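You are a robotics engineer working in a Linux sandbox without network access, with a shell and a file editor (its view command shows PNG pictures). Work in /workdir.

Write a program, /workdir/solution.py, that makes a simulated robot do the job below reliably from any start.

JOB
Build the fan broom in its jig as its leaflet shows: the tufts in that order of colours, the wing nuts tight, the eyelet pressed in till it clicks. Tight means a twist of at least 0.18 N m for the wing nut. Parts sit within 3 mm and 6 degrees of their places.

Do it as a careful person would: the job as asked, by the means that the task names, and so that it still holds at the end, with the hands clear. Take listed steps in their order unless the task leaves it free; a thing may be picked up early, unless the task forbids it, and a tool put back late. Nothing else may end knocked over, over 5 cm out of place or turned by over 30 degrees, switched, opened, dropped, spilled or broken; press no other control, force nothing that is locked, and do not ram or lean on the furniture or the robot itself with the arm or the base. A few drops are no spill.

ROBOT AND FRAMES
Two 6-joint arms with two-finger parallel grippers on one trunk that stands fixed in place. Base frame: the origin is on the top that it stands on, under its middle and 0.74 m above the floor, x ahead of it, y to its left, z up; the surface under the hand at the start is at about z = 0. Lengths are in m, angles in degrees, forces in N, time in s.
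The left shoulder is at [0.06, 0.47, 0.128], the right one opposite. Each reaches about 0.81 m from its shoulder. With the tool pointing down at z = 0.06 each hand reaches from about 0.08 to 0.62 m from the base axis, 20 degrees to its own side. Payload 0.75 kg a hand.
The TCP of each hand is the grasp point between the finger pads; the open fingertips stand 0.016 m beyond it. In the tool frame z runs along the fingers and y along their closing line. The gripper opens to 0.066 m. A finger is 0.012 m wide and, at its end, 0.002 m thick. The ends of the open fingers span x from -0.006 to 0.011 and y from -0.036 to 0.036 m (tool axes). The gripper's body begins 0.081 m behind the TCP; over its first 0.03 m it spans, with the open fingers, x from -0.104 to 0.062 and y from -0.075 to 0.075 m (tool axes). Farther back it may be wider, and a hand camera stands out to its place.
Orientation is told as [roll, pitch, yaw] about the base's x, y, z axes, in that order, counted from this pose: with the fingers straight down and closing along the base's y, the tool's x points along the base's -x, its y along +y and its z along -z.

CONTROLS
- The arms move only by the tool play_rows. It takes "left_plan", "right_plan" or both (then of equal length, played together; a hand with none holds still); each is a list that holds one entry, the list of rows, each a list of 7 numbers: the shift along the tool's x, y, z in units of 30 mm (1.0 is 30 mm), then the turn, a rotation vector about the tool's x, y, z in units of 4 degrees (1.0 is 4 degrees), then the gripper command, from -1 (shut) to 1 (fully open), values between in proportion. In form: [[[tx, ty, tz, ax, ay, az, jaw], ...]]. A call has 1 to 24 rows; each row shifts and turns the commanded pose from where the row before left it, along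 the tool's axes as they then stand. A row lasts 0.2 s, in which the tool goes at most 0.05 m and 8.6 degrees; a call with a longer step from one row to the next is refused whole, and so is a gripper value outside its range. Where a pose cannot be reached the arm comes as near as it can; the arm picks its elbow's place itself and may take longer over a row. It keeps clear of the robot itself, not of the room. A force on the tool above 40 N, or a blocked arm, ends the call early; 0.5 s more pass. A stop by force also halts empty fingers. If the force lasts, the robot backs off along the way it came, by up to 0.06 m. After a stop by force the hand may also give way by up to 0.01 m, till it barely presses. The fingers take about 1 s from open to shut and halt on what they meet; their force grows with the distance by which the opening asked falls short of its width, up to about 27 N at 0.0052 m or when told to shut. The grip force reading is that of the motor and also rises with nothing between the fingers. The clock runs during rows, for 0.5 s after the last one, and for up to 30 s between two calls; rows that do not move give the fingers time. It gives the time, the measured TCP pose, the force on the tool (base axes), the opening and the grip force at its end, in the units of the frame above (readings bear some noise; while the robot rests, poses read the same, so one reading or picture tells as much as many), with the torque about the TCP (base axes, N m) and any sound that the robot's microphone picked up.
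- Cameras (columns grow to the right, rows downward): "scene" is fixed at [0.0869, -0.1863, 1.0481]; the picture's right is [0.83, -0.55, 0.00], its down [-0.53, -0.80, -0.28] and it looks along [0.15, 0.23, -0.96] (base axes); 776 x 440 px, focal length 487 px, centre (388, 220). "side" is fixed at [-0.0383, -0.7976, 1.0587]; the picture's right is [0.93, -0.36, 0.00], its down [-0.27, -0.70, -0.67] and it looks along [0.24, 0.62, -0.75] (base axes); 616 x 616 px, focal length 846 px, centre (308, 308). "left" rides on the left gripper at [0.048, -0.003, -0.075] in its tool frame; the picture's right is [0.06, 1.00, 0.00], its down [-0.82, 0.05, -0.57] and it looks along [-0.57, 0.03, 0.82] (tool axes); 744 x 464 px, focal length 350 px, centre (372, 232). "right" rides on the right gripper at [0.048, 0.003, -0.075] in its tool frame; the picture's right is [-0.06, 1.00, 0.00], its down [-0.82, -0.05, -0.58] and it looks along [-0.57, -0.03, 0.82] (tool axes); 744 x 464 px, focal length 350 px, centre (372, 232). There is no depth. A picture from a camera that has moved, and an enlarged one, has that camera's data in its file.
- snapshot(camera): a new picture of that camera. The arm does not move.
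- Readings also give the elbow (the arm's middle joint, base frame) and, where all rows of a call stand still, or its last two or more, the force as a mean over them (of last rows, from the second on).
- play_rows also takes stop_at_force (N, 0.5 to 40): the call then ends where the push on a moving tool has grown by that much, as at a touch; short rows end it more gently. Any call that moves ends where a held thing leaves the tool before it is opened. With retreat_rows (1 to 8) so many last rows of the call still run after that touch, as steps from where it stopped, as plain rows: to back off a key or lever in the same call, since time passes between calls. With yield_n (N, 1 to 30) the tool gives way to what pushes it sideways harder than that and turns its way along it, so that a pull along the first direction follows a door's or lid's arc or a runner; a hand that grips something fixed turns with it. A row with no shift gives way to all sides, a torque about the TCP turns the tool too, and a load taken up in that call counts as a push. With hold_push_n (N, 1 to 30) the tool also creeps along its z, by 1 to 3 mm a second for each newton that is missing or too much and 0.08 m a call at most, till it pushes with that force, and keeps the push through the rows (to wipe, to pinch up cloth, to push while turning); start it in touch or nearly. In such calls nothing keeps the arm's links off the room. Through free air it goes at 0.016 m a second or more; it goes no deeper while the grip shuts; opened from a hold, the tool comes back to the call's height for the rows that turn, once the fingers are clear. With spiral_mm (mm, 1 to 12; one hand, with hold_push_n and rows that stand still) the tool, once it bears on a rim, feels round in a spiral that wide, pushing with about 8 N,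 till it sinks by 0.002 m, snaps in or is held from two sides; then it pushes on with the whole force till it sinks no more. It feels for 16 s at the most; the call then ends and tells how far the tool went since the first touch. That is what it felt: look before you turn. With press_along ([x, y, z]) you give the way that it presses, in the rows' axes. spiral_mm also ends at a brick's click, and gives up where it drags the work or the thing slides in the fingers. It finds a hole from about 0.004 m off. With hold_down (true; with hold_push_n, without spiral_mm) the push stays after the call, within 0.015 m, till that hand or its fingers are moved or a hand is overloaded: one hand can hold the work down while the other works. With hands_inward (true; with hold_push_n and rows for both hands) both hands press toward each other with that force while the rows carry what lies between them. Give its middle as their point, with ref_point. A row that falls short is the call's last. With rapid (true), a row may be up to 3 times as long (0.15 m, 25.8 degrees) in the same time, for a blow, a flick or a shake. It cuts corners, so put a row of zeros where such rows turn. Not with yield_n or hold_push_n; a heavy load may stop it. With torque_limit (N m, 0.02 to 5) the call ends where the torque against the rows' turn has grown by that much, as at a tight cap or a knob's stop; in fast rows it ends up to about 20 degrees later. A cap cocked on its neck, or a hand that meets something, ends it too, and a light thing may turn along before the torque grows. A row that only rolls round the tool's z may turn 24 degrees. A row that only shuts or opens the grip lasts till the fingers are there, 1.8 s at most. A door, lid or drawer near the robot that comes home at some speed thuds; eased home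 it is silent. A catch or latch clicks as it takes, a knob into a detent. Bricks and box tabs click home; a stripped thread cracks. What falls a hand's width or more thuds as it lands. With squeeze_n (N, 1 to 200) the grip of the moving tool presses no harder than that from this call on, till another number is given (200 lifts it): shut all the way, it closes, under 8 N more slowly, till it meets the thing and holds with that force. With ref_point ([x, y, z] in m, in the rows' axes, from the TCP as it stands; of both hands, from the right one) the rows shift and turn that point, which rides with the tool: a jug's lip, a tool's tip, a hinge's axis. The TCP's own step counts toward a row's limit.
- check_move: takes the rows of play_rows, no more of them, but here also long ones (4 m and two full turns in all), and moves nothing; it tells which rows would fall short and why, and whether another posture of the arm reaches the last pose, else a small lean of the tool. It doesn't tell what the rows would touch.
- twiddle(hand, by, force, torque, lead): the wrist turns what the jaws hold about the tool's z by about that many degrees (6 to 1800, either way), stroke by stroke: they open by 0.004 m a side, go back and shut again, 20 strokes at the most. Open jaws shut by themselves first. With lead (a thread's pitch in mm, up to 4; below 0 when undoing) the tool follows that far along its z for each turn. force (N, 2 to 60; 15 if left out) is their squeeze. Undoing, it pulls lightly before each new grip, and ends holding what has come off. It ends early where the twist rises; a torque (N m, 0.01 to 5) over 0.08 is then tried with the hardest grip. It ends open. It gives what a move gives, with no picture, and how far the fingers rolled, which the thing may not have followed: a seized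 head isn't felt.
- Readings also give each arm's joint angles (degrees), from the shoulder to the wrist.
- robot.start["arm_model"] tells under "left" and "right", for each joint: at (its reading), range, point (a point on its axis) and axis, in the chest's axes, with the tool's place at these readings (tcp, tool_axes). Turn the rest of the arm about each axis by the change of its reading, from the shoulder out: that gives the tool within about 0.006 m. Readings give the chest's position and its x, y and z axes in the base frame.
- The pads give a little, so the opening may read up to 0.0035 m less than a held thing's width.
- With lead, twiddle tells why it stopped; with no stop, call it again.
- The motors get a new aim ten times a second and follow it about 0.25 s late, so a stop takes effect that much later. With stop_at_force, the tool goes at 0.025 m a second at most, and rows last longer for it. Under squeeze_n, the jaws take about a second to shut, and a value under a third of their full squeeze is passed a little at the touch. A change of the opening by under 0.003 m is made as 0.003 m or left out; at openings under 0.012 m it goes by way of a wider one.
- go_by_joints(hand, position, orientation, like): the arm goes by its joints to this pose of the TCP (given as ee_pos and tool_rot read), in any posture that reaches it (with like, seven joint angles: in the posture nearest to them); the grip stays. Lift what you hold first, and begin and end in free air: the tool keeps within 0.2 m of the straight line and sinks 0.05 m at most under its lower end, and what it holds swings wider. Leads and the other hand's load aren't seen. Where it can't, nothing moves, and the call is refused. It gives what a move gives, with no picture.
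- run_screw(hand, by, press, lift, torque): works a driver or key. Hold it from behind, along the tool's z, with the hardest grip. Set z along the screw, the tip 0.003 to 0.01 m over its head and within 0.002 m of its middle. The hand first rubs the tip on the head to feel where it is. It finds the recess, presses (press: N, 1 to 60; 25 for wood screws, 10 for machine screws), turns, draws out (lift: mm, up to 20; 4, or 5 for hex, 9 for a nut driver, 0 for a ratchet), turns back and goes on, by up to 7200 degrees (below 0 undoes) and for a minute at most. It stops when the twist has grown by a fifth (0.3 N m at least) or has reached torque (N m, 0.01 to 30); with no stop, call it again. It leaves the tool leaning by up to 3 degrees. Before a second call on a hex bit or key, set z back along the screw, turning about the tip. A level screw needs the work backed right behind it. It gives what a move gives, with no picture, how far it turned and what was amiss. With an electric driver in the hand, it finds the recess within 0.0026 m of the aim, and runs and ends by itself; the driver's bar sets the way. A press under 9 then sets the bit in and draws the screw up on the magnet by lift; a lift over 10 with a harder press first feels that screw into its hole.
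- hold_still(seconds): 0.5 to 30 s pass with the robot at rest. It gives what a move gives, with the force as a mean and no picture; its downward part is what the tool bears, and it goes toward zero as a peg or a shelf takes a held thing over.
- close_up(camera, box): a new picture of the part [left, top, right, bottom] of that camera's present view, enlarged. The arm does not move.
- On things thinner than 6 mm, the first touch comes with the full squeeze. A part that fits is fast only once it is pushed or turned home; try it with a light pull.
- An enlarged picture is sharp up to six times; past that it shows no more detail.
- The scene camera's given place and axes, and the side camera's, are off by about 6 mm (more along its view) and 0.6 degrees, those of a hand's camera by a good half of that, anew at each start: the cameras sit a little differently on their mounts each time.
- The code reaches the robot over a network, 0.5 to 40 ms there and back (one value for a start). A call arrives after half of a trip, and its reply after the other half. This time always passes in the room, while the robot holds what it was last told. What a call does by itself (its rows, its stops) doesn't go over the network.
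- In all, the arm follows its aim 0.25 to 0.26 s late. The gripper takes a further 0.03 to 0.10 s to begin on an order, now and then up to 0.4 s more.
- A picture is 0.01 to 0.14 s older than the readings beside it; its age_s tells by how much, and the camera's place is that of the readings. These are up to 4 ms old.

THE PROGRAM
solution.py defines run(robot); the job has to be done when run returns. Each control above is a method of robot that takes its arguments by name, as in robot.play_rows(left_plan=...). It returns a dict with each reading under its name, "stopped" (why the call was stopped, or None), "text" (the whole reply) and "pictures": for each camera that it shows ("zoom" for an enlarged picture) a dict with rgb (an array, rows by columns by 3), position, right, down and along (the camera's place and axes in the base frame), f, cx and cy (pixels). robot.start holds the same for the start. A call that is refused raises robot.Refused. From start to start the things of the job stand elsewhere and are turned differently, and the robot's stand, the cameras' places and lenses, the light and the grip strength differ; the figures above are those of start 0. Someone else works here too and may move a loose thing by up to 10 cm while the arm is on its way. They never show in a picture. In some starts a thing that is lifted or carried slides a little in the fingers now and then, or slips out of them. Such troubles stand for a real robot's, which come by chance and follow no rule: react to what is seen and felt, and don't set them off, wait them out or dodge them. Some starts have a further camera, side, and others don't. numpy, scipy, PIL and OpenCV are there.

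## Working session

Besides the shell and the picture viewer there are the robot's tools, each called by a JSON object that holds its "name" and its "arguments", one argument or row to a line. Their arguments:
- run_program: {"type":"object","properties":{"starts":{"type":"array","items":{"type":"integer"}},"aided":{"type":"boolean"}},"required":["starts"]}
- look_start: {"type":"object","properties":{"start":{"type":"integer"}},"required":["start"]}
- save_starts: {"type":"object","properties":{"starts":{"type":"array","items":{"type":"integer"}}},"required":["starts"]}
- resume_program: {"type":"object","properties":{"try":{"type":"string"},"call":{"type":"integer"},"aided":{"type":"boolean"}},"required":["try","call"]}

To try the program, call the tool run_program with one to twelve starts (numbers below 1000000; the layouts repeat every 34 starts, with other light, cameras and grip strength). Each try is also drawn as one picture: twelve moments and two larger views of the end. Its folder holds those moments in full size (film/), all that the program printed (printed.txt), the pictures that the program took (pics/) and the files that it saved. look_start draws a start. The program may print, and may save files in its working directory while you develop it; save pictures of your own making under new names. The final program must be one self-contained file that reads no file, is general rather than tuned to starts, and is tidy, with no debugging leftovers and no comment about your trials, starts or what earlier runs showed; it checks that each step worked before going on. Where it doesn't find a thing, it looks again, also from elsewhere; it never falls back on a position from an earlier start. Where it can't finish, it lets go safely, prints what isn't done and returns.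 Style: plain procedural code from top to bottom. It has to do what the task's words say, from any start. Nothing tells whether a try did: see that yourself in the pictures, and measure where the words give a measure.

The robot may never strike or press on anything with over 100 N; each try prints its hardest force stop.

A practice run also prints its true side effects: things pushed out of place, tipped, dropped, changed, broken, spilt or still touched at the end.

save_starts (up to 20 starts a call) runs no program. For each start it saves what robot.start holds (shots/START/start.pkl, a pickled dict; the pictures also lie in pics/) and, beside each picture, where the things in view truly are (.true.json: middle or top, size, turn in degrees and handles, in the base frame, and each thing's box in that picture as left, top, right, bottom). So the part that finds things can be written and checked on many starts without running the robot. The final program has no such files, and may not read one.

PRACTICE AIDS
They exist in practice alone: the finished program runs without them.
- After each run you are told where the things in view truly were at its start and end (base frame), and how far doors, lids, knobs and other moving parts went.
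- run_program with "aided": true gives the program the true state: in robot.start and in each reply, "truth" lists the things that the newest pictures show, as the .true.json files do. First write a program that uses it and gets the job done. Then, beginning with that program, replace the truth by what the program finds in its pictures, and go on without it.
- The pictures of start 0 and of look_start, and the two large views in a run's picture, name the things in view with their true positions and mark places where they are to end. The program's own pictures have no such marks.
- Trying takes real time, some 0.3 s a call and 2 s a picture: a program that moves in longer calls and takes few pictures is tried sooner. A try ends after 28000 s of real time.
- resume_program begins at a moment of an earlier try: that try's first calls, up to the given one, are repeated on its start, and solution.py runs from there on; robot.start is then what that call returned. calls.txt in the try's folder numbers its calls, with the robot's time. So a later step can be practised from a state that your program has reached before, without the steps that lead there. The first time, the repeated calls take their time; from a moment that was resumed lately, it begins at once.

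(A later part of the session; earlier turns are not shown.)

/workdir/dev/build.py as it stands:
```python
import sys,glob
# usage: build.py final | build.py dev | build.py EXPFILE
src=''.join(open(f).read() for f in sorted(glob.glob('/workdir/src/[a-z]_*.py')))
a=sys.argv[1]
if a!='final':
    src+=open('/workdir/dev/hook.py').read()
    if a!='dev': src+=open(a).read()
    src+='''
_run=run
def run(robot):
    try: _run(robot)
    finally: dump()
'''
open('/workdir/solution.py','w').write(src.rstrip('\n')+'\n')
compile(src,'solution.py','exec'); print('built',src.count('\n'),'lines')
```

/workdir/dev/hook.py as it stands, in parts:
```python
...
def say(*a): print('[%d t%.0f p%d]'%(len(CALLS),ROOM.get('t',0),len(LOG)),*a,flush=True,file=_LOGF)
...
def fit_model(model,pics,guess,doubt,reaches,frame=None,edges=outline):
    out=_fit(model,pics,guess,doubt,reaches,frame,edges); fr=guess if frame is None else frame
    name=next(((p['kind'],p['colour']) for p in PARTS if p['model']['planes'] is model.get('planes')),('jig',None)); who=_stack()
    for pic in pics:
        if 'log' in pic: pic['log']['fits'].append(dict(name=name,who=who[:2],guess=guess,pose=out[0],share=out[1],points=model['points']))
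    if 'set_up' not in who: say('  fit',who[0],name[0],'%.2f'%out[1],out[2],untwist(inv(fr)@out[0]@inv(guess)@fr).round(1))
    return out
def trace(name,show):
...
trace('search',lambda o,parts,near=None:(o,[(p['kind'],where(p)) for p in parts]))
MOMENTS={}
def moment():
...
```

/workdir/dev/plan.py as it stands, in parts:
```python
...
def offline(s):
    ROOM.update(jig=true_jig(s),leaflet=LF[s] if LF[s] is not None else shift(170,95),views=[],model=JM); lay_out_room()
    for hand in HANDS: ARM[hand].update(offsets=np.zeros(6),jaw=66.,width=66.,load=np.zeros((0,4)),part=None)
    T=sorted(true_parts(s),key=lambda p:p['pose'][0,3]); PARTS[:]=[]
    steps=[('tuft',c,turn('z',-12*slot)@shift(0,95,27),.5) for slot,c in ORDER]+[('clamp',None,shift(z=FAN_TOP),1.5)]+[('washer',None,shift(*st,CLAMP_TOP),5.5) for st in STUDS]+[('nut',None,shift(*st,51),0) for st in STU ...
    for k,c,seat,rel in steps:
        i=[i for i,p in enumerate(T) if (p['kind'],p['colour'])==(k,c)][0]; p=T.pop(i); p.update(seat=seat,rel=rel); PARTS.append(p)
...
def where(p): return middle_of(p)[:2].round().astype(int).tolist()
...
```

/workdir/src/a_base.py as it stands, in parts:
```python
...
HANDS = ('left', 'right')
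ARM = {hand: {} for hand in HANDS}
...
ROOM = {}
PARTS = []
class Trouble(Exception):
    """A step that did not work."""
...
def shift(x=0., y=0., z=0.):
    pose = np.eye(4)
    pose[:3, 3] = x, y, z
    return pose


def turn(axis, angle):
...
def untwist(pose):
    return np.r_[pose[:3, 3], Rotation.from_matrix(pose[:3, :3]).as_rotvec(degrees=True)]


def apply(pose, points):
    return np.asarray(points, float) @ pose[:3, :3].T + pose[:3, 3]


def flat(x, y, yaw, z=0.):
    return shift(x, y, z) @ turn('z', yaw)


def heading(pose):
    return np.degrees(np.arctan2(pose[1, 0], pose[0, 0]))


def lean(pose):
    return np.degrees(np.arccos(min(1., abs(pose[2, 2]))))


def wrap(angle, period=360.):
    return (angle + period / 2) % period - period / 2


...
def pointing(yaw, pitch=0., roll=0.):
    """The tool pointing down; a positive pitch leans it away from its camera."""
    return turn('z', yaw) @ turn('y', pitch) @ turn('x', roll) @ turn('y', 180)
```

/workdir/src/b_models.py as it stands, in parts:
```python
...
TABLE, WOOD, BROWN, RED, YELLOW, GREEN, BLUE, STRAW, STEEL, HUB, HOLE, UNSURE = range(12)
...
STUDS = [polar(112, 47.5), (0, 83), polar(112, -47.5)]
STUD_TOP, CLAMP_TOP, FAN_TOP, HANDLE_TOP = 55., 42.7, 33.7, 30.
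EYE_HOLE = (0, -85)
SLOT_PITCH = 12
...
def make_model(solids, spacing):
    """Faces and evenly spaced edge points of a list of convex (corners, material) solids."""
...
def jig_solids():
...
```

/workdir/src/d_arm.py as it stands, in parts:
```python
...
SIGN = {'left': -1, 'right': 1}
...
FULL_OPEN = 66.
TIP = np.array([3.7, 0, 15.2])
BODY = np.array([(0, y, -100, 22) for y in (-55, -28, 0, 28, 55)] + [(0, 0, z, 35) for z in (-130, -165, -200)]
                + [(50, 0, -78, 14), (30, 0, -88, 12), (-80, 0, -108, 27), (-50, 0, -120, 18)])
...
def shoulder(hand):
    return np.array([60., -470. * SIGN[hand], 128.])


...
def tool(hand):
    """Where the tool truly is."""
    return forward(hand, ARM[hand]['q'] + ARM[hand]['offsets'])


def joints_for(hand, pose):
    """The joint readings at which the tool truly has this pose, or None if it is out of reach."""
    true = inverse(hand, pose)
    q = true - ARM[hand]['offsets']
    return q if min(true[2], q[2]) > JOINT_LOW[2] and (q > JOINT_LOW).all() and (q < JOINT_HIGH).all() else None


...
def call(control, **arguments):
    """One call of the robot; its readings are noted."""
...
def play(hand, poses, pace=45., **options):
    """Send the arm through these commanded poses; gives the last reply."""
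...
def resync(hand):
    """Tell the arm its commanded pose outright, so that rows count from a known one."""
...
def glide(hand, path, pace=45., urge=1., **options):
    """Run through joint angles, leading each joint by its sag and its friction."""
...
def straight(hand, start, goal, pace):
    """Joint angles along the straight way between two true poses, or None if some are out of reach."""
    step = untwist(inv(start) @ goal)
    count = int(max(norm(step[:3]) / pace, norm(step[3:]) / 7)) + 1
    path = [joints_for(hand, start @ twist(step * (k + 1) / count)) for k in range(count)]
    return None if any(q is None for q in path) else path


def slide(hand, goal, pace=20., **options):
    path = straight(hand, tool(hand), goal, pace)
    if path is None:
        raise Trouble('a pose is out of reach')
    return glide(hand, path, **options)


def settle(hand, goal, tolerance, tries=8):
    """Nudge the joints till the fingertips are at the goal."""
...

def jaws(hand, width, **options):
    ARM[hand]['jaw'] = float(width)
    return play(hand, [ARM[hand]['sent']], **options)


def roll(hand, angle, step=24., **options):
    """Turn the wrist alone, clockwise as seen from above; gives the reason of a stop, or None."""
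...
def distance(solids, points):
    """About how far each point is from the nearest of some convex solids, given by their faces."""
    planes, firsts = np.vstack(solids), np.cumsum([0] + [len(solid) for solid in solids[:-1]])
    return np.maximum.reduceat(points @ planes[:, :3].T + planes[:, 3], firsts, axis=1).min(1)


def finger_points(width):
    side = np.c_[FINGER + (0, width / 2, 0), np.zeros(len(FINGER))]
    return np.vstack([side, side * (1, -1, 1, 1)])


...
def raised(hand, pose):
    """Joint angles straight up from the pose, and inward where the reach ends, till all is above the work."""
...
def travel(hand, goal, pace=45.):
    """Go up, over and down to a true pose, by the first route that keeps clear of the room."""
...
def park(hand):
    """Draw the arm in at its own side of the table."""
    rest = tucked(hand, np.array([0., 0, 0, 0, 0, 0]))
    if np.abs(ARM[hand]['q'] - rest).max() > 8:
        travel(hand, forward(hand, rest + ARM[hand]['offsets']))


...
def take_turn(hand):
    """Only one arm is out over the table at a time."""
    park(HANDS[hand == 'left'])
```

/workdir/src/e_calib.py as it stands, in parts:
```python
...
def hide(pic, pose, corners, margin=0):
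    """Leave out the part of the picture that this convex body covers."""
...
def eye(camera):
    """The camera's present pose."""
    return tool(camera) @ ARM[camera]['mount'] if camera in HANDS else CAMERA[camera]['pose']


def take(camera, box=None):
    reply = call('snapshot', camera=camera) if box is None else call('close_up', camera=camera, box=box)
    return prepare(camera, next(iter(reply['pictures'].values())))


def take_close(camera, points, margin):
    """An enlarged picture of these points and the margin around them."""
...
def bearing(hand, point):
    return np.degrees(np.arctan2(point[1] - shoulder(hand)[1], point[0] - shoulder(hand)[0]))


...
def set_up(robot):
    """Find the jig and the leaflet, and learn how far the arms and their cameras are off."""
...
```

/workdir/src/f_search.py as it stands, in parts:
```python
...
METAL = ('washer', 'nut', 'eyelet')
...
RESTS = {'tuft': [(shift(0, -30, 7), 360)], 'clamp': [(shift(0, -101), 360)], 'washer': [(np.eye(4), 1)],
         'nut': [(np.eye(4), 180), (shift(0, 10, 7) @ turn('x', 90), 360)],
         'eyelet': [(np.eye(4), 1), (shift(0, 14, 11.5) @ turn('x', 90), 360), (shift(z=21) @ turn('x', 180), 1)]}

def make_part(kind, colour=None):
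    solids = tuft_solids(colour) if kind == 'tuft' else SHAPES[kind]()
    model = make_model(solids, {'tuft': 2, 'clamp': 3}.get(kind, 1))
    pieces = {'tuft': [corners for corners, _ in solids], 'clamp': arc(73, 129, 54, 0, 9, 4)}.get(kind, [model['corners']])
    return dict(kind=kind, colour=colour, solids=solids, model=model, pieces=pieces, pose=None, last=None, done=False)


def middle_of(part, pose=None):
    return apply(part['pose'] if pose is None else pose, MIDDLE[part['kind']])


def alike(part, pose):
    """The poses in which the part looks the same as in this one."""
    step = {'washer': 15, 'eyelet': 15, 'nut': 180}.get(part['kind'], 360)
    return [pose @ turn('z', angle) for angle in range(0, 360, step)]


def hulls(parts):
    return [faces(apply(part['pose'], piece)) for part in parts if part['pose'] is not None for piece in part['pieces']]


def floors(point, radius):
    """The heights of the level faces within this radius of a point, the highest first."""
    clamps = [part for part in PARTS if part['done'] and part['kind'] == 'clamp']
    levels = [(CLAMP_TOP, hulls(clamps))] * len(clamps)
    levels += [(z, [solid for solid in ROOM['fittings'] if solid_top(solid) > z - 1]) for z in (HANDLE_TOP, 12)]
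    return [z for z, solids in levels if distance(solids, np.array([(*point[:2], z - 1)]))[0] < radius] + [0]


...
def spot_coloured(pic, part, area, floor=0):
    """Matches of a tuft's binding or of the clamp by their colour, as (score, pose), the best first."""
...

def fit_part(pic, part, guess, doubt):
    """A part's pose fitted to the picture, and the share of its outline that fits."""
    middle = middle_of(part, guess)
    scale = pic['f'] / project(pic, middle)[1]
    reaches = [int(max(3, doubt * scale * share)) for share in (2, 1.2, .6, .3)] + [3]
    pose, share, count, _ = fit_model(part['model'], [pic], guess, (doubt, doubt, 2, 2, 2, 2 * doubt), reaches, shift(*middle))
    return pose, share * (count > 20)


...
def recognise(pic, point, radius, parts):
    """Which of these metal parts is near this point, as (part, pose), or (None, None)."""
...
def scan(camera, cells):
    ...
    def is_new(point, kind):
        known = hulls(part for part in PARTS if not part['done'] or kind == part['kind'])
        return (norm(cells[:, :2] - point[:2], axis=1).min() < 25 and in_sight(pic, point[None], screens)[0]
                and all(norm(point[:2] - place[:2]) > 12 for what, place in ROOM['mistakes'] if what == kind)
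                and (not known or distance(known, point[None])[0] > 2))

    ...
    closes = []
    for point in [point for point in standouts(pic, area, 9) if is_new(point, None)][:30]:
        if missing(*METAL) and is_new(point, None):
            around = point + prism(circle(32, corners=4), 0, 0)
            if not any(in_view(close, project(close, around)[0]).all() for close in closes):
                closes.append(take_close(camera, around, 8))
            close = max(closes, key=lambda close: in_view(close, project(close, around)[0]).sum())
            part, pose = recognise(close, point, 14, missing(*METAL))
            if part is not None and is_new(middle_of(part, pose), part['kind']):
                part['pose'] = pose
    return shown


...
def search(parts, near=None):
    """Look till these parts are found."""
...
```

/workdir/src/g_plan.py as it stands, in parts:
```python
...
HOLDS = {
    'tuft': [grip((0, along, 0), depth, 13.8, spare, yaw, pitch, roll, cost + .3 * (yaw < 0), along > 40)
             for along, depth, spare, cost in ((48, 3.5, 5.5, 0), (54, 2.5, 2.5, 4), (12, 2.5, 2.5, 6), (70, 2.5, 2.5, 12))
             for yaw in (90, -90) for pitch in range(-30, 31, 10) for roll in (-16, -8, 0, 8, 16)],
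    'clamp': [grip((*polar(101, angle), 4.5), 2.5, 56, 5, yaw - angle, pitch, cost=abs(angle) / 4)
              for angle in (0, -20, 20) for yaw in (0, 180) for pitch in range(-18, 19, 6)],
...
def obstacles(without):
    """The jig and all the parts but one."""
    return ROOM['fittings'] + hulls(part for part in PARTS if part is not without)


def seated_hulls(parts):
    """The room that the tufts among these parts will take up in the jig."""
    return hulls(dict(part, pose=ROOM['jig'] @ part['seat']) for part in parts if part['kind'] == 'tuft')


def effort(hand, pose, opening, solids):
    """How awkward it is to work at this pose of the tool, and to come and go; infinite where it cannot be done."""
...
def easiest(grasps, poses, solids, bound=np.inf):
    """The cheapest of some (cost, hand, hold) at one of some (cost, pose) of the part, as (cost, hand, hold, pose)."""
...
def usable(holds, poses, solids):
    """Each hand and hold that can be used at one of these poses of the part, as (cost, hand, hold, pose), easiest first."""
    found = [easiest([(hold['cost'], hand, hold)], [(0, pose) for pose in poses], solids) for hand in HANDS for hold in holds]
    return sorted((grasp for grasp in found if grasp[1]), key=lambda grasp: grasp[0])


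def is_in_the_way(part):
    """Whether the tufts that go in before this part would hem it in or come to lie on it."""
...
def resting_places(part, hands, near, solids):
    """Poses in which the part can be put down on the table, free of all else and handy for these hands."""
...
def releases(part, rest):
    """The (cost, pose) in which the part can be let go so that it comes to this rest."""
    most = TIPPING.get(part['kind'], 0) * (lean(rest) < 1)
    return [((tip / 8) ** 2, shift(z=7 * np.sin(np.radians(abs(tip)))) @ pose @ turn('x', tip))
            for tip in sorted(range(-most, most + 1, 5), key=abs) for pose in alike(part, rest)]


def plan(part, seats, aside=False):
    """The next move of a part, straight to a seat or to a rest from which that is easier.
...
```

```bash
cd /workdir && cat src/g_plan.py && cat > /tmp/why.py <<'E'
__name__='x'
exec(open('/workdir/dev/plan.py').read())
for s,xy in ((26,(533,-33)),(32,(174,51))):
    offline(s); p=min(PARTS,key=lambda p:norm(middle_of(p)[:2]-xy)); sol=obstacles(p); print(s,where(p),heading(p['pose']))
    rows=[]
    for hand in HANDS:
        for i,h in enumerate(HOLDS['nut']):
            for pose in alike(p,p['pose']):
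                T=pose@h['pose']
                if -T[2,2]<.6: continue
                js=[joints_for(hand,x) for x in (T,shift(z=28)@T,T@shift(z=-45))]
                pts=np.vstack([BODY,finger_points(h['opening'])]); W=apply(T,pts[:,:3])
                if (W[:,2]-pts[:,3]).min()<-1: continue
                rows.append((hand,i,round(h['width']),round(h['opening']),round(lean(T)),[j is not None for j in js],round((W[:,2]-pts[:,3]).min(),1),round((distance(ROOM['tall'],W)-pts[:,3]).min(),1),round((distance(sol,W)-1.2*pts[:,3]).min(),1)))
    for r in sorted([r for r in rows if any(r[5])],key=lambda r:-min(r[-1],r[-2]-6))[:8]: print(r)
E
python3 /tmp/why.py
```

```text
# ---------------------------------------------------------------- choosing holds and resting places

DETOUR = 4.


def grip(point, depth, width, spare, yaw, pitch, roll=0, cost=0., seats=True, frame=np.eye(4)):
    """A way to hold a part: the tool's pose on it, with the fingertips so deep beyond the point they press on."""
    return dict(pose=shift(*point) @ frame @ pointing(yaw, pitch, roll) @ shift(-TIP[0], 0, depth - TIP[2]), depth=depth,
                width=width, opening=min(FULL_OPEN, width + 2 * spare), cost=cost + (roll / 12) ** 2, seats=seats)


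HOLDS = {
    'tuft': [grip((0, along, 0), depth, 13.8, spare, yaw, pitch, roll, cost + .3 * (yaw < 0), along > 40)
             for along, depth, spare, cost in ((48, 3.5, 5.5, 0), (54, 2.5, 2.5, 4), (12, 2.5, 2.5, 6), (70, 2.5, 2.5, 12))
             for yaw in (90, -90) for pitch in range(-30, 31, 10) for roll in (-16, -8, 0, 8, 16)],
    'clamp': [grip((*polar(101, angle), 4.5), 2.5, 56, 5, yaw - angle, pitch, cost=abs(angle) / 4)
              for angle in (0, -20, 20) for yaw in (0, 180) for pitch in range(-18, 19, 6)],
    'washer': [grip((0, 0, 1.3), 3, 22, 6, 90, pitch, cost=.3 * (pitch < 0)) for pitch in range(-24, 41, 8)]
    + [grip((0, 0, 1.3), 1.1, 22, spare, 90, 0, cost=12 - spare) for spare in (6, 2.5)],
    'nut': [grip((0, 0, 5), 2.5, 14, 7, 0, pitch) for pitch in range(-25, 26, 5)]
    + [grip((0, 0, 16), 3, 36, spare, 90, pitch, cost=7 - spare, seats=False) for spare in (7, 3) for pitch in range(-135, 136, 5)]
    + [grip((0, 0, 9), 2, 12, 9, yaw, pitch, cost=3, seats=False, frame=turn('x', 90)) for yaw in (0, 180) for pitch in range(-30, 31, 10)],
    'eyelet': [grip((0, 0, 17), 3, 23, spare, 90, pitch, cost=6 - spare, seats=abs(pitch) < 45)
               for spare in (6, 2.5) for pitch in [*range(-40, 41, 8), *range(50, 311, 10)]]}
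TIPPING = {'nut': 20, 'eyelet': 10}


def obstacles(without):
    """The jig and all the parts but one."""
    return ROOM['fittings'] + hulls(part for part in PARTS if part is not without)


def seated_hulls(parts):
    """The room that the tufts among these parts will take up in the jig."""
    return hulls(dict(part, pose=ROOM['jig'] @ part['seat']) for part in parts if part['kind'] == 'tuft')


def effort(hand, pose, opening, solids):
    """How awkward it is to work at this pose of the tool, and to come and go; infinite where it cannot be done."""
    joints = []
    for stop in (pose, shift(z=28) @ pose, pose @ shift(z=-45)):
        joints.append(joints_for(hand, stop))
        if joints[-1] is None:
            return np.inf
    points = np.vstack([BODY, finger_points(opening)])
    heights = apply(pose, points[:, :3])[:, 2] - points[:, 3]
    far = min(heights[:len(BODY)].min(), clearance(hand, joints[0], ROOM['tall'], points))
    if heights.min() < .1 or far < 6:
        return np.inf
    near = (distance(solids, apply(pose, points[:, :3])) - 1.2 * points[:, 3]).min()
    if near < .3:
        return np.inf
    stretch = max(0, 60 - min(q[2] for q in joints)) / 14
    return (lean(pose) / 20) ** 2 + stretch ** 2 + 3 / (near + .5) + 20 / far + (max(abs(q[5]) for q in joints) / 160) ** 8


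def easiest(grasps, poses, solids, bound=np.inf):
    """The cheapest of some (cost, hand, hold) at one of some (cost, pose) of the part, as (cost, hand, hold, pose)."""
    best = (bound, None, None, None)
    for cost, hand, hold, *_ in grasps:
        for extra, pose in poses:
            down = -pose[2, :3] @ hold['pose'][:3, 2]
            if down > .5 and cost + extra + 16 * (1 - down) < best[0]:
                total = cost + extra + effort(hand, pose @ hold['pose'], hold['opening'], solids)
                best = (total, hand, hold, pose) if total < best[0] else best
    return best


def usable(holds, poses, solids):
    """Each hand and hold that can be used at one of these poses of the part, as (cost, hand, hold, pose), easiest first."""
    found = [easiest([(hold['cost'], hand, hold)], [(0, pose) for pose in poses], solids) for hand in HANDS for hold in holds]
    return sorted((grasp for grasp in found if grasp[1]), key=lambda grasp: grasp[0])


def is_in_the_way(part):
    """Whether the tufts that go in before this part would hem it in or come to lie on it."""
    before = seated_hulls(itertools.takewhile(lambda other: other is not part, PARTS))
    if not before or distance(before, apply(part['pose'], part['model']['corners'])).min() > 45:
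        return False
    now, later = ([grasp[0] for grasp in usable(HOLDS[part['kind']], alike(part, part['pose']), solids)] + [99]
                  for solids in (obstacles(part), obstacles(part) + before))
    return later[0] > now[0] + 1.5 or part['kind'] != 'tuft'


def resting_places(part, hands, near, solids):
    """Poses in which the part can be put down on the table, free of all else and handy for these hands."""
    cells, solids = table_cells(), solids + ROOM['tall']
    room = distance(solids, cells)
    reach = np.array([norm(cells[:, :2] - shoulder(hand)[:2], axis=1) for hand in hands])
    cost = (np.maximum(reach - 470, 0) + np.maximum(280 - reach, 0)).sum(0) / 30 + norm(cells - near, axis=1) / 200
    cost = np.where((room > 30) & (cells[:, 0] > 40), cost + 250 / np.maximum(room, 1), np.inf)
    spots = 0
    while cost.min() < np.inf and spots < 12:
        spot, poses = cells[cost.argmin()], []
        for rest, span in RESTS[part['kind']][:2]:
            footprint = (np.argwhere(paint([corners for corners, _ in part['solids']], rest, 180, 6))[:, ::-1] - 30) * 6.
            places = [flat(*spot[:2], yaw) for yaw in range(0, span, 20)]
            poses += [place @ rest for place in places
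                      if distance(solids, apply(place, np.c_[footprint, np.full(len(footprint), 5)])).min() > 10]
        cost[norm(cells - spot, axis=1) < (45 if poses else 5)] = np.inf
        spots += bool(poses)
        yield from poses


def releases(part, rest):
    """The (cost, pose) in which the part can be let go so that it comes to this rest."""
    most = TIPPING.get(part['kind'], 0) * (lean(rest) < 1)
    return [((tip / 8) ** 2, shift(z=7 * np.sin(np.radians(abs(tip)))) @ pose @ turn('x', tip))
            for tip in sorted(range(-most, most + 1, 5), key=abs) for pose in alike(part, rest)]


def plan(part, seats, aside=False):
    """The next move of a part, straight to a seat or to a rest from which that is easier.

    Gives the hand, the hold, the part's pose as that hold counts it, the pose to bring it to, and whether that is a seat.
    """
    solids, holds = obstacles(part), HOLDS[part['kind']]
    takes = usable(holds, alike(part, part['pose']), solids)
    gives = usable([hold for hold in holds if hold['seats']], seats, solids)
    if not takes or not gives:
        raise Trouble(f'no hold on the {part["kind"]} is within reach')
    best = min(((take[0] + give[0] - take[2]['cost'], *take[1:], give[3], True) for take in takes for give in gives
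                if take[1] == give[1] and take[2] is give[2] and not aside), key=lambda move: move[0], default=(np.inf,))
    least = DETOUR + takes[0][0] + gives[0][0]
    later = solids + seated_hulls(PARTS)
    for rest in resting_places(part, {takes[0][1], gives[0][1]}, middle_of(part), later) if best[0] > least + 2 else ():
        bound = best[0] - DETOUR - takes[0][0]
        onward = easiest(gives[:24], [(0, pose) for pose in alike(part, rest)], later, min(bound, 90 + lean(rest) / 9))[0]
        cost, hand, hold, release = easiest(takes, releases(part, rest), solids, best[0] - DETOUR - onward)
        if hand and onward < bound:
            start = next(take[3] for take in takes if take[1] == hand and take[2] is hold)
            best = DETOUR + onward + cost, hand, hold, start, release, False
    if best[0] == np.inf:
        raise Trouble(f'no way was found to carry the {part["kind"]}')
    ROOM['plan cost'] = best[0]
    return best[1:]


26 [533, -33] 86.0
('right', 116, 36, 42, 25, [True, True, True], np.float64(2.2), np.float64(18.6), np.float64(6.0))
('right', 61, 36, 50, 25, [True, True, True], np.float64(2.2), np.float64(18.3), np.float64(5.0))
('right', 13, 36, 50, 35, [True, True, True], np.float64(1.6), np.float64(18.4), np.float64(2.2))
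('right', 15, 36, 50, 25, [True, False, True], np.float64(2.1), np.float64(18.4), np.float64(2.2))
('right', 68, 36, 42, 35, [True, True, True], np.float64(1.6), np.float64(18.7), np.float64(2.2))
('right', 70, 36, 42, 25, [True, False, True], np.float64(2.1), np.float64(18.7), np.float64(2.2))
('right', 14, 36, 50, 30, [True, True, True], np.float64(1.9), np.float64(18.4), np.float64(1.3))
('right', 69, 36, 42, 30, [True, True, True], np.float64(1.9), np.float64(18.6), np.float64(1.3))
32 [174, 51] 16.0
('left', 128, 12, 30, 30, [True, True, True], np.float64(2.7), np.float64(32.1), np.float64(-0.1))
('right', 128, 12, 30, 30, [True, True, True], np.float64(2.7), np.float64(32.1), np.float64(-0.1))
('left', 129, 12, 30, 20, [True, True, True], np.float64(3.4), np.float64(43.0), np.float64(-0.7))
('right', 129, 12, 30, 20, [True, True, True], np.float64(3.4), np.float64(43.0), np.float64(-0.7))
('left', 130, 12, 30, 10, [True, True, True], np.float64(4.1), np.float64(56.3), np.float64(-1.7))
('right', 130, 12, 30, 10, [True, True, True], np.float64(4.1), np.float64(56.3), np.float64(-1.7))
('left', 125, 12, 30, 10, [True, True, True], np.float64(4.1), np.float64(17.1), np.float64(-1.8))
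('right', 125, 12, 30, 10, [True, True, True], np.float64(4.1), np.float64(17.1), np.float64(-1.8))
```

```bash
cd /workdir && rm -f src/g_handle.py && python3 - <<'E'
def sub(f,a,b):
    s=open(f).read(); assert s.count(a)==1,(f,a); open(f,'w').write(s.replace(a,b))
f='/workdir/src/g_plan.py'
sub(f,'''    """The room that the tufts among these parts will take up in the jig."""
    return hulls(dict(part, pose=ROOM['jig'] @ part['seat']) for part in parts if part['kind'] == 'tuft')''',
'''    """The room that these parts will take up in the jig."""
    return hulls(dict(part, pose=ROOM['jig'] @ part['seat']) for part in parts)''')
sub(f,'''    near = (distance(solids, apply(pose, points[:, :3])) - 1.2 * points[:, 3]).min()
    if near < .3:
        return np.inf
''','''    room = distance(solids, apply(pose, points[:, :3])) - 1.2 * points[:, 3]
    near = room.min()
    if near < -2 or room[points[:, 2] > TIP[2] - 1].min() < .3:
        return np.inf
''')
sub(f,"    return (lean(pose) / 20) ** 2 + stretch ** 2 + 3 / (near + .5) + 20 / far + (max(abs(q[5]) for q in joints) / 160) ** 8",
"""    tightness = 3 / (max(near, 0) + .5) + 10 * max(-near, 0) + 20 / far
    return (lean(pose) / 20) ** 2 + stretch ** 2 + tightness + (max(abs(q[5]) for q in joints) / 160) ** 8""")
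s=open(f).read(); a=s.index('def is_in_the_way'); b=s.index('def resting_places')
s=s[:a]+'''def is_in_the_way(part):
    """Whether the parts that go in before this one would hem it in."""
    before = seated_hulls(itertools.takewhile(lambda other: other is not part, PARTS))
    if part['pose'] is None or not before or distance(before, middle_of(part)[None])[0] > 150:
        return False
    now, later = ([grasp[0] for grasp in usable(HOLDS[part['kind']], alike(part, part['pose']), solids)] + [99]
                  for solids in (obstacles(part), obstacles(part) + before))
    return later[0] > now[0] + 1.5


'''+s[b:]
open(f,'w').write(s)
f='/workdir/src/f_search.py'
sub(f,'''def make_part(kind, colour=None):''','''def make_part(kind, colour=None, seat=None):''')
sub(f,"pieces=pieces, pose=None, last=None, done=False)","pieces=pieces, seat=seat,\n                pose=None, last=None, done=False)")
sub(f,'''    pose, share, count, _ = fit_model(part['model'], [pic], guess, (doubt, doubt, 2, 2, 2, 2 * doubt), reaches, shift(*middle))
    return pose, share * (count > 20)
''','''    pose, share, count, _ = fit_model(part['model'], [pic], guess, (doubt, doubt, 2.5, tilt, tilt, 2 * doubt), reaches,
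                                      shift(*middle))
    return pose, share * (count > 20)


def levelled(part, pose):
    """The pose with the height and lean of the rest that it is near, if it is near one."""
    floor = floors(middle_of(part, pose), 7)[0]
    for (rest, _), same in itertools.product(RESTS[part['kind']], alike(part, pose)):
        place = same @ inv(rest)
        if place[2, 2] > .991 and abs(place[2, 3] - floor) < 5:
            return flat(*(middle_of(part, pose)[:2]), heading(place), floor) @ rest
    return pose
''')
sub(f,"def fit_part(pic, part, guess, doubt):","def fit_part(pic, part, guess, doubt, tilt=1.):")
sub(f,"""            if part is not None and is_new(middle_of(part, pose), part['kind']):
                part['pose'] = pose""","""            if part is not None and is_new(middle_of(part, pose), part['kind']):
                part['pose'] = levelled(part, pose)""")
sub(f,"""                and all(norm(point[:2] - place[:2]) > 12 for what, place in ROOM['mistakes'] if what == kind)
""","""                and sum(norm(point[:2] - place[:2]) < 12 for what, place in ROOM['mistakes'] if what == kind) <= (camera in HANDS)
""")
E
cat > src/h_handle.py <<'E'
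# ---------------------------------------------------------------- picking up and putting down

# How high over its seat a part begins to go in, how high it is let go, and how well it has to be lined up.
SEATING = {'tuft': (14., .5, 1.2), 'clamp': (21.3, 1.5, .7), 'washer': (12.3, 5.5, .6), 'nut': (4., -.5, .6), 'eyelet': (10.5, 0., .6)}


def name(part):
    return {BLUE: 'blue ', YELLOW: 'yellow ', RED: 'red ', GREEN: 'green ', None: ''}[part['colour']] + part['kind']


def offset(part, pose, other):
    """How far the part's middle lies off between two of its poses, and how far it is turned."""
    return norm(middle_of(part, pose) - middle_of(part, other)), norm(untwist(inv(pose) @ other)[3:])


def close_look(hand, part, pose, margin):
    return take_close(hand, apply(pose, part['model']['points']), margin)


def forget(part, reason):
    """Note that the part is not where it was thought to be."""
    part.update(last=middle_of(part), pose=None, done=False)
    raise Trouble(f'the {name(part)} {reason}')


def find_again(hand, part):
    """Look for the part about where it should lie."""
    pic, middle = close_look(hand, part, part['pose'], 22), middle_of(part)
    if part['kind'] in METAL:
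        pose = recognise(pic, middle, 16, [part])[1]
    else:
        area, floor = np.repeat(middle[:2], 2) + (-20, 20, -20, 20), middle[2] - 6
        guesses = [pose for _, pose in itertools.islice(spot_coloured(pic, part, area, floor), 1)] + [part['pose']]
        pose = next((pose for pose, share in (fit_part(pic, part, guess, 4) for guess in guesses) if share > .45), None)
    if pose is None:
        ROOM['mistakes'].append((part['kind'], middle))
        forget(part, 'was not where it had been seen')
    part['pose'] = min(alike(part, levelled(part, pose)), key=lambda same: offset(part, same, part['pose'])[1])


def pick(hand, part, hold):
    """Take hold of the part and lift it; tells whether it lay as planned."""
    arm, planned = ARM[hand], part['pose']
    take_turn(hand)
    arm['jaw'] = FULL_OPEN
    travel(hand, planned @ hold['pose'] @ shift(z=-45))
    find_again(hand, part)
    moved = max(offset(part, planned, part['pose']))
    before, now = (effort(hand, pose @ hold['pose'], hold['opening'], obstacles(part)) for pose in (planned, part['pose']))
    if moved > 14 or (moved > 2 and now > before + 3):
        return False
    arm['jaw'] = min(FULL_OPEN, hold['opening'] + 14)
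    go(hand, part['pose'] @ hold['pose'] @ shift(z=-20), 20, 1.5)
    pose, share = fit_part(close_look(hand, part, part['pose'], 8), part, part['pose'], 2)
    if share < .4:
        forget(part, 'was gone when the hand came down')
    jaws(hand, hold['opening'])
    goal = shift(z=-1.5 * (hold['depth'] < 1.5)) @ pose @ hold['pose']
    slide(hand, goal @ shift(z=-3), 5)
    settle(hand, goal, .8, 4)
    jaws(hand, 0)
    if not hold['width'] - 5 < arm['width'] < hold['width'] + 3:
        back_off(hand, hold['opening'])
        raise Trouble(f'the fingers missed the {name(part)}')
    held = inv(tool(hand)) @ pose
    arm.update(part=part, hold=hold)
    note_held(hand, shift(y=-apply(held @ hold['pose'], TIP)[1]) @ held)
    slide(hand, shift(z=20) @ tool(hand), 7)
    look_in_hand(hand)
    return True


def note_held(hand, held):
    corners = apply(held, np.vstack(ARM[hand]['part']['pieces'])[::2])
    ARM[hand].update(held=held, load=np.c_[corners, np.zeros(len(corners))])


def is_holding(hand):
    return ARM[hand]['part'] is not None and ARM[hand]['width'] > ARM[hand]['hold']['width'] - 6


def look_in_hand(hand):
    """See how the part sits in the fingers; it may have slid."""
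    arm, part = ARM[hand], ARM[hand]['part']
    if not is_holding(hand):
        raise Trouble(f'the {name(part)} slipped out of the fingers')
    pic = close_look(hand, part, tool(hand) @ arm['held'], 7)
    frame = pic['tool'] @ shift(TIP[0], 0, TIP[2] - arm['hold']['depth'])
    reaches, best = [int(max(3, reach * pic['f'] / 100)) for reach in (3, 1.5, .7, 0)], (0, None)
    for x, z, angle in [(0, 0, 0), *itertools.product((0, -5, 5), (0, 4), (0, -15, 15, -35, 35))]:
        guess = frame @ shift(x, 0, z) @ turn('y', angle) @ inv(frame) @ pic['tool'] @ arm['held']
        pose, share = fit_model(part['model'], [pic], guess, (2, .5, 1.5, 1.5, 5, 2), reaches, frame)[:2]
        best = max(best, (share - .1 * bool(x or z or angle), pose), key=lambda fit: fit[0])
        if best[0] > .5:
            break
    if best[0] < .3:
        raise Trouble(f'the {name(part)} was not recognised in the fingers')
    note_held(hand, inv(pic['tool']) @ best[1])


def back_off(hand, opening):
    """Let go and draw the hand back."""
    jaws(hand, opening)
    ARM[hand].update(load=np.zeros((0, 4)), part=None)
    pose = tool(hand)
    path = straight(hand, pose, pose @ shift(z=-45), 10) or raised(hand, pose)
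    if path:
        glide(hand, path)
    jaws(hand, FULL_OPEN)


def put_down(hand, release):
    """Set the held part down on the table in this pose."""
    arm, part = ARM[hand], ARM[hand]['part']
    travel(hand, shift(z=15) @ release @ inv(arm['held']))
    look_in_hand(hand)
    goal = shift(z=-.5) @ release @ inv(arm['held'])
    slide(hand, shift(z=4) @ goal, 4)
    slide(hand, goal, 2)
    part['pose'] = tool(hand) @ arm['held']
    back_off(hand, arm['hold']['opening'])
    find_again(hand, part)


def put_aside(hand):
    """Put what the hand holds down at the handiest free place."""
    arm, part = ARM[hand], ARM[hand]['part']
    solids = obstacles(part)
    poses = [release for rest in resting_places(part, [hand], tool(hand)[:3, 3], solids + seated_hulls(PARTS))
             for release in releases(part, rest)]
    for held in (arm['held'], inv(arm['hold']['pose'])):
        release = easiest([(0, hand, dict(arm['hold'], pose=inv(held)))], poses, solids)[3]
        if release is not None:
            travel(hand, shift(z=15) @ release @ inv(held))
            slide(hand, release @ inv(held), 3)
            break
    part['pose'] = tool(hand) @ arm['held']
    back_off(hand, arm['hold']['opening'])


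def recover():
    """After a trouble, put down what a hand still holds, or note where it fell."""
    for hand in HANDS:
        arm, part = ARM[hand], ARM[hand]['part']
        if part is not None:
            jaws(hand, 0)
            if is_holding(hand):
                put_aside(hand)
            else:
                part.update(last=middle_of(part, tool(hand) @ arm['held']), pose=None)
                arm.update(load=np.zeros((0, 4)), part=None)


# ---------------------------------------------------------------- fitting the parts into the jig

def look_at_seat(hand, seat, guess):
    """The jig's pose as the hand's camera has it, about this seat."""
    pic, part = take(hand), ARM[hand]['part']
    for piece in part['pieces'] if part else ():
        hide(pic, pic['tool'] @ ARM[hand]['held'], piece, 5)
    pose, share = fit_model(ROOM['model'], [pic], guess, (3, 3, 2, .5, .5, .5), (14, 8, 4, 3), guess @ shift(*seat[:3, 3]))[:2]
    return pose if share > .4 else guess


def measure_play(hand, jig):
    """How far the stock, which has play in the jig, has carried the held part's seat off its place."""
    part, model = ARM[hand]['part'], ROOM['model']
    marks = np.isin(model['owners'], (BROWN, STEEL, HOLE)) & (model['points'][:, 2] > 25)
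    if part['kind'] in METAL:
        marks &= (norm(model['points'][:, :2] - part['seat'][:2, 3], axis=1) < 7) & (model['points'][:, 2] > part['seat'][2, 3] - 6)
    marks = dict(model, points=model['points'][marks], tangents=model['tangents'][marks])
    pic = take_close(hand, apply(jig, marks['points']), 8)
    for piece in part['pieces']:
        hide(pic, pic['tool'] @ ARM[hand]['held'], piece, 5)
    reaches = [int(max(3, reach * pic['f'] / 120)) for reach in (2.5, 1.2, .6, 0)]
    pose, share, count, _ = fit_model(marks, [pic], jig, (1.5, 1.5, .3, .05, .05, .05 if part['kind'] in METAL else .7),
                                      reaches, jig @ shift(*middle_of(part, part['seat'])))
    return inv(jig) @ pose if share > .5 else np.eye(4)


def line_up(hand, seat, jig, height, tolerance):
    """Bring the held part this high over a seat, by sight; gives the jig's pose as last seen."""
    arm, part = ARM[hand], ARM[hand]['part']
    marks = np.array({'tuft': [(0, 0, 0), (0, 35, 0)], 'clamp': [(*stud, 0) for stud in STUDS]}.get(part['kind'], [(0, 0, 0)]))
    for _ in range(6):
        go(hand, shift(z=height) @ jig @ seat @ inv(arm['held']), 8, .7 * tolerance)
        look_in_hand(hand)
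        jig = look_at_seat(hand, seat, jig)
        miss = apply(tool(hand) @ arm['held'], marks) - apply(shift(z=height) @ jig @ seat, marks)
        if norm(miss[:, :2], axis=1).max() < tolerance and abs(miss[:, 2].mean()) < 1.5:
            break
    return jig


def lower(hand, place, height):
    """Lower the held part to this height over a place; tells whether it went that far."""
    arm, part = ARM[hand], ARM[hand]['part']
    goal = shift(z=height) @ place
    slide(hand, goal @ inv(arm['held']), 2.5)
    if (middle_of(part, tool(hand) @ arm['held']) - middle_of(part, goal))[2] > 1.2:
        slide(hand, goal @ inv(arm['held']))
    look_in_hand(hand)
    now = tool(hand) @ arm['held']
    return (middle_of(part, now) - middle_of(part, goal))[2] < 2.3 and lean(now) < 12


def insert(hand, planned):
    """Bring the held part to its seat, in about the planned pose, and let go there; tells whether it sits."""
    arm, part = ARM[hand], ARM[hand]['part']
    entry, release, tolerance = SEATING[part['kind']]
    seat = shift(z=-release) @ inv(ROOM['jig']) @ planned
    above = shift(z=entry + 12) @ ROOM['jig'] @ seat @ inv(arm['held'])
    beside = shift(*-np.r_[above[:2, 0], 0] * 24) @ above
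    travel(hand, beside if part['kind'] in METAL and joints_for(hand, beside) is not None else above)
    look_in_hand(hand)
    jig = look_at_seat(hand, seat, ROOM['jig'])
    seat = measure_play(hand, jig) @ seat
    short = seat @ shift(y=4) if part['kind'] == 'tuft' else seat
    for _ in range(4):
        jig = line_up(hand, short, jig, entry + 1.5, tolerance)
        if all(lower(hand, jig @ short, height) for height in sorted({max(entry - 5, release), release}, reverse=True)):
            break
        slide(hand, shift(z=entry + 5 - (inv(jig @ seat) @ tool(hand) @ arm['held'])[2, 3]) @ tool(hand), 4)
    else:
        raise Trouble(f'the {name(part)} would not go in')
    if part['kind'] == 'tuft':
        slide(hand, shift(z=release) @ jig @ seat @ shift(y=-2.5) @ inv(arm['held']), 2)
    part['pose'] = jig @ seat
    back_off(hand, min(arm['hold']['opening'], arm['hold']['width'] + 11))
    return check_seat(hand, part, seat, jig)


def check_seat(hand, part, seat, jig):
    """See whether the part sits in its seat, and if so make it a part of the jig."""
    jig = look_at_seat(hand, seat, jig)
    pose, share = fit_part(close_look(hand, part, jig @ seat, 6), part, jig @ seat, 1.5, 2)
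    if share < .35:
        forget(part, 'was not seen in its seat')
    off, turned = offset(part, pose, jig @ seat)
    part['pose'] = ROOM['jig'] @ inv(jig) @ pose
    part['done'] = off < 2.8 and (lean(pose) if part['kind'] in METAL else turned) < 6
    rebuild_jig()
    return part['done']


def rebuild_jig():
    """The jig's model with the parts that sit in it."""
    solids = jig_solids()
    for part in (part for part in PARTS if part['done']):
        if part['kind'] == 'clamp':
            solids += [(apply(part['seat'], corners), material) for corners, material in part['solids']]
        else:
            solids += [(apply(inv(ROOM['jig']) @ part['pose'], piece), UNSURE) for piece in part['pieces']]
    ROOM['model'] = make_model(solids, 3)


def bring(part, aside=False):
    """One move of a part, to its seat or to a better place on the table; tells whether that was all that is needed."""
    if part['pose'] is None and not search([part], part['last']):
        raise Trouble(f'the {name(part)} was not found')
    release = shift(z=SEATING[part['kind']][1]) @ ROOM['jig'] @ part['seat']
    seats = [release @ turn('z', angle) for angle in range(0, 360, 15 if part['kind'] in METAL else 360)]
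    hand, hold, part['pose'], goal, seating = plan(part, seats, aside)
    if not pick(hand, part, hold):
        return False
    if seating:
        return insert(hand, goal)
    put_down(hand, goal)
    return aside


E
cat > src/i_finish.py <<'E'
# ---------------------------------------------------------------- tightening the nuts and pressing the eyelet home

NUT_START, NUT_HOME = 51., 45.3
FORK, FORK_OPEN = 22., 50.
STROKE_END = 110.


def wrist_angle(hand):
    return SIGN[hand] * ARM[hand]['q'][5]


def over(hand, point, leaning):
    """The tool with the middle of its axis at a point, leaning towards its shoulder, the wrist at its middle."""
    return shift(*point) @ pointing(bearing(hand, point), -leaning)


def working_lean(point):
    """The hand that reaches a point most nearly from straight above, and how far it has to lean."""
    for leaning in range(0, 31, 2):
        for hand in sorted(HANDS, key=lambda hand: norm(point[:2] - shoulder(hand)[:2])):
            q = joints_for(hand, over(hand, point, leaning) @ shift(z=-TIP[2] - 30))
            if q is not None and q[2] > 40:
                return hand, leaning
    raise Trouble('no hand reaches a nut from above')


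def look_at_nut(hand, part, stud):
    """The nut's pose on its stud as the hand's camera has it, and its height over the jig."""
    jig = look_at_seat(hand, stud, ROOM['jig'])
    pic = close_look(hand, part, jig @ stud @ shift(z=NUT_HOME + 3), 12)
    fits = [fit_part(pic, part, jig @ stud @ flat(0, 0, yaw, z), 1.5) for z in (NUT_START, NUT_HOME) for yaw in range(0, 180, 20)]
    pose, share = max(fits, key=lambda fit: fit[1])
    if share < .4:
        forget(part, 'was not seen on its stud')
    part['pose'] = ROOM['jig'] @ inv(jig) @ pose
    return pose, (inv(jig) @ pose)[2, 3]


def feels_tight(hand, centre):
    """Turn slowly, with both fingers on the wings, till the twist is reached twice at the same place."""
    stops = []
    while len(stops) < 5:
        roll(hand, -12)
        settle(hand, centre @ turn('z', wrist_angle(hand) - SIGN[hand] * joints_for(hand, centre)[5]) @ shift(-2.5), .8, 3)
        if 'torque' not in (roll(hand, min(50, STROKE_END + 55 - wrist_angle(hand)), 2.1, torque_limit=.27) or ''):
            return False
        stops.append(wrist_angle(hand))
        if len(stops) > 1 and abs(stops[-1] - stops[-2]) < 6:
            return True
    return False


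def tighten(part):
    """Spin a nut down with the fingers as a fork beside its wings, and make it tight; tells whether it is."""
    stud = shift(*part['seat'][:2, 3])
    hand, leaning = working_lean(apply(ROOM['jig'] @ stud, (0, 0, 53)))
    height = 60 + leaning / 10
    take_turn(hand)
    ARM[hand]['jaw'] = FULL_OPEN
    travel(hand, over(hand, apply(ROOM['jig'] @ stud, (0, 0, height)), leaning) @ shift(z=7 - TIP[2] - 30))
    pose, foot = look_at_nut(hand, part, stud)
    centre = over(hand, apply(pose, (0, 0, height - foot)), leaning) @ shift(z=7 - TIP[2])

    def rolled(angle):
        return centre @ turn('z', angle - SIGN[hand] * joints_for(hand, centre)[5])

    along = wrap(heading(inv(rolled(0)) @ pose) + 10, 180) - 10
    ARM[hand]['jaw'] = FORK_OPEN
    slide(hand, rolled(along) @ shift(z=-30))
    go(hand, rolled(along), 6, .7)
    tight = False
    for stroke in range(24):
        jaws(hand, FORK)
        if ARM[hand]['width'] > FORK + 3:
            jaws(hand, FORK_OPEN)
            roll(hand, -60 if wrist_angle(hand) > -100 else 60)
            continue
        gentle = stroke > 2 * (foot - NUT_HOME) - 4
        stop = roll(hand, STROKE_END - wrist_angle(hand), 9 if gentle else 20, torque_limit=.1)
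        tight = 'torque' in (stop or '') and feels_tight(hand, centre)
        roll(hand, -20)
        jaws(hand, FORK_OPEN)
        if tight:
            break
        roll(hand, -180 if wrist_angle(hand) > 15 else -1)
        if stop:
            settle(hand, rolled(wrist_angle(hand)), .8, 3)
    back_off(hand, FORK_OPEN)
    return look_at_nut(hand, part, stud)[1] < NUT_HOME + 1.8 and tight


def press_home(part):
    """Press on the eyelet's head with the fingertips till it clicks; tells whether it did."""
    if 'snap' in ROOM['heard'] or 'click' in ROOM['heard']:
        return True
    hand, leaning = working_lean(apply(part['pose'], (0, 0, 21)))
    arm, touching = ARM[hand], shift(-TIP[0], 0, -TIP[2])
    take_turn(hand)
    arm['jaw'] = FULL_OPEN
    travel(hand, over(hand, apply(part['pose'], (0, 0, 21)), leaning) @ touching @ shift(z=-25))
    pose, share = fit_part(close_look(hand, part, part['pose'], 8), part, part['pose'], 2)
    if share < .35:
        forget(part, 'was not seen in its hole')
    top = over(hand, apply(pose, (0, 0, 21)), leaning) @ touching
    jaws(hand, 14)
    go(hand, top @ shift(z=-2), 8, .6)
    call('play_rows', **{hand + '_plan': [[[0., 0., 0., 0., 0., 0., arm['jaw'] / 33 - 1]] * 14]}, hold_push_n=30)
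    resync(hand)
    for depth in (14, 18, 23):
        if 'snap' not in ROOM['heard'] and 'click' not in ROOM['heard']:
            play(hand, [arm['sent'] @ shift(z=depth)], depth / 3)
            resync(hand)
    back_off(hand, 14)
    return 'snap' in ROOM['heard'] or 'click' in ROOM['heard']


# ---------------------------------------------------------------- the job

TUFTS = ((0, BLUE), (-1, YELLOW), (1, YELLOW), (-2, RED), (2, RED), (-3, GREEN), (3, GREEN))


def list_parts():
    """The parts in the leaflet's order, each with its seat in the jig."""
    parts = [make_part('tuft', colour, turn('z', -slot * SLOT_PITCH) @ shift(0, 95, 27)) for slot, colour in TUFTS]
    parts.append(make_part('clamp', seat=shift(z=FAN_TOP)))
    parts += [make_part(kind, seat=shift(*stud, z)) for kind, z in (('washer', CLAMP_TOP), ('nut', NUT_START)) for stud in STUDS]
    return parts + [make_part('eyelet', seat=shift(*EYE_HOLE, 19.5))]


def fit_in(part):
    """Seat a part if it does not sit yet, and make it fast if it needs that; tells whether it is finished."""
    if not part['done']:
        ROOM['heard'] = ''
        if not bring(part):
            return False
    return {'nut': tighten, 'eyelet': press_home}.get(part['kind'], bool)(part)


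def keep_trying(step, part, tries):
    """Repeat a step till it has worked; gives None, or why it did not."""
    reason = f'the {name(part)} did not go into place'
    for _ in range(tries):
        try:
            recover()
            if step(part):
                return None
        except Trouble as trouble:
            reason = str(trouble)
    return reason


def build():
    """Do the steps in order; gives None, or what is not done and why."""
    search(PARTS)
    for part in PARTS:
        if is_in_the_way(part):
            keep_trying(lambda part: bring(part, aside=True), part, 5)
    for number, part in enumerate(PARTS):
        reason = keep_trying(fit_in, part, 14)
        if reason:
            return ', '.join(name(part) for part in PARTS[number:]) + f' ({reason})'
    return None


def run(robot):
    PARTS[:] = list_parts()
    try:
        set_up(robot)
        undone = build()
    except Trouble as trouble:
        undone = f'the broom ({trouble})'
    for step in (recover, lambda: park('left'), lambda: park('right')):
        try:
            step()
        except Trouble as trouble:
            print(f'While clearing the hands: {trouble}.')
    print(f'Not done: {undone}.' if undone else 'The broom is built.')
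E
python3 - <<'E'
def sub(f,a,b):
    s=open(f).read(); assert s.count(a)==1,(f,a); open(f,'w').write(s.replace(a,b))
sub('/workdir/src/d_arm.py','''def jaws(hand''','''def go(hand, goal, pace, tolerance):
    slide(hand, goal, pace)
    settle(hand, goal, tolerance)


def jaws(hand''')
sub('/workdir/dev/hook.py','''MOMENTS={}''','''def _tt(part):
    w={'clamp':'bar'}.get(part['kind'],name(part).replace(' tuft',''))
    T=[t for t in ROOM.get('truth') or [] if w in t['name']]; m=(ROOM['jig']@part['seat'])[:2,3]
    T=sorted(T,key=lambda t:norm(np.array(t['centre'][:2])*1000-m))[:1]
    return [(np.round(np.array(t['centre'])*1000).astype(int).tolist(),t['yaw'],t['tilt'],t.get('foot_top_z')) for t in T]
trace('plan',lambda o,part,seats,aside=False:('=====',name(part),where(part),o[0],'seat' if o[4] else 'rest %s'%o[3][:2,3].round(),'w%d/%d'%(o[1]['width'],o[1]['opening']),'lean %d,%d'%(lean(o[2]@o[1]['pose']),lean(o[3]@o[1]['pose'])),'cost %.0f'%ROOM.get('plan cost',0)))
trace('pick',lambda o,hand,part,hold:(o,'width %.1f'%ARM[hand]['width']))
trace('find_again',lambda o,hand,part:(where(part),))
trace('lower',lambda o,hand,place,h:(o,h,untwist(inv(shift(z=h)@place)@tool(hand)@ARM[hand]['held']).round(1)))
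trace('line_up',lambda o,hand,seat,jig,h,tol:(untwist(inv(shift(z=h)@o@seat)@tool(hand)@ARM[hand]['held']).round(1),))
trace('measure_play',lambda o,hand,jig:((apply(o,ARM[hand]['part']['seat'][:3,3])-ARM[hand]['part']['seat'][:3,3]).round(1),round(heading(o),1)))
trace('check_seat',lambda o,hand,part,seat,jig:(o,untwist(inv(ROOM['jig']@seat)@part['pose']).round(1),_tt(part)))
trace('look_at_nut',lambda o,hand,part,stud:('foot %.1f'%o[1],'yaw %.0f'%heading(o[0]),_tt(part)))
trace('roll',lambda o,hand,angle,step=24.,**k:('%.0f'%angle,k,'at %.1f'%wrist_angle(hand),'w %.1f'%ARM[hand]['width'],ROOM['reply'][hand+'_contact_force']) if k else None)
for _n in('tighten','press_home','feels_tight','put_aside','put_down','insert','bring','look_in_hand','travel'): trace(_n,(lambda o,*a,**k:(o,)) if _n in('tighten','press_home','feels_tight','put_aside') else lambda o,*a,**k:None)
MOMENTS={}''')
sub('/workdir/dev/hook.py',"    if 'set_up' not in who: say(","    if 'set_up' not in who and 'look_at_nut' not in who[:2]: say(")
sub('/workdir/dev/hook.py',"say('  fit',who[0],","say('  fit',who[who[0]=='fit_part'],")
E
python3 dev/build.py dev
```

```text
built 1824 lines
```

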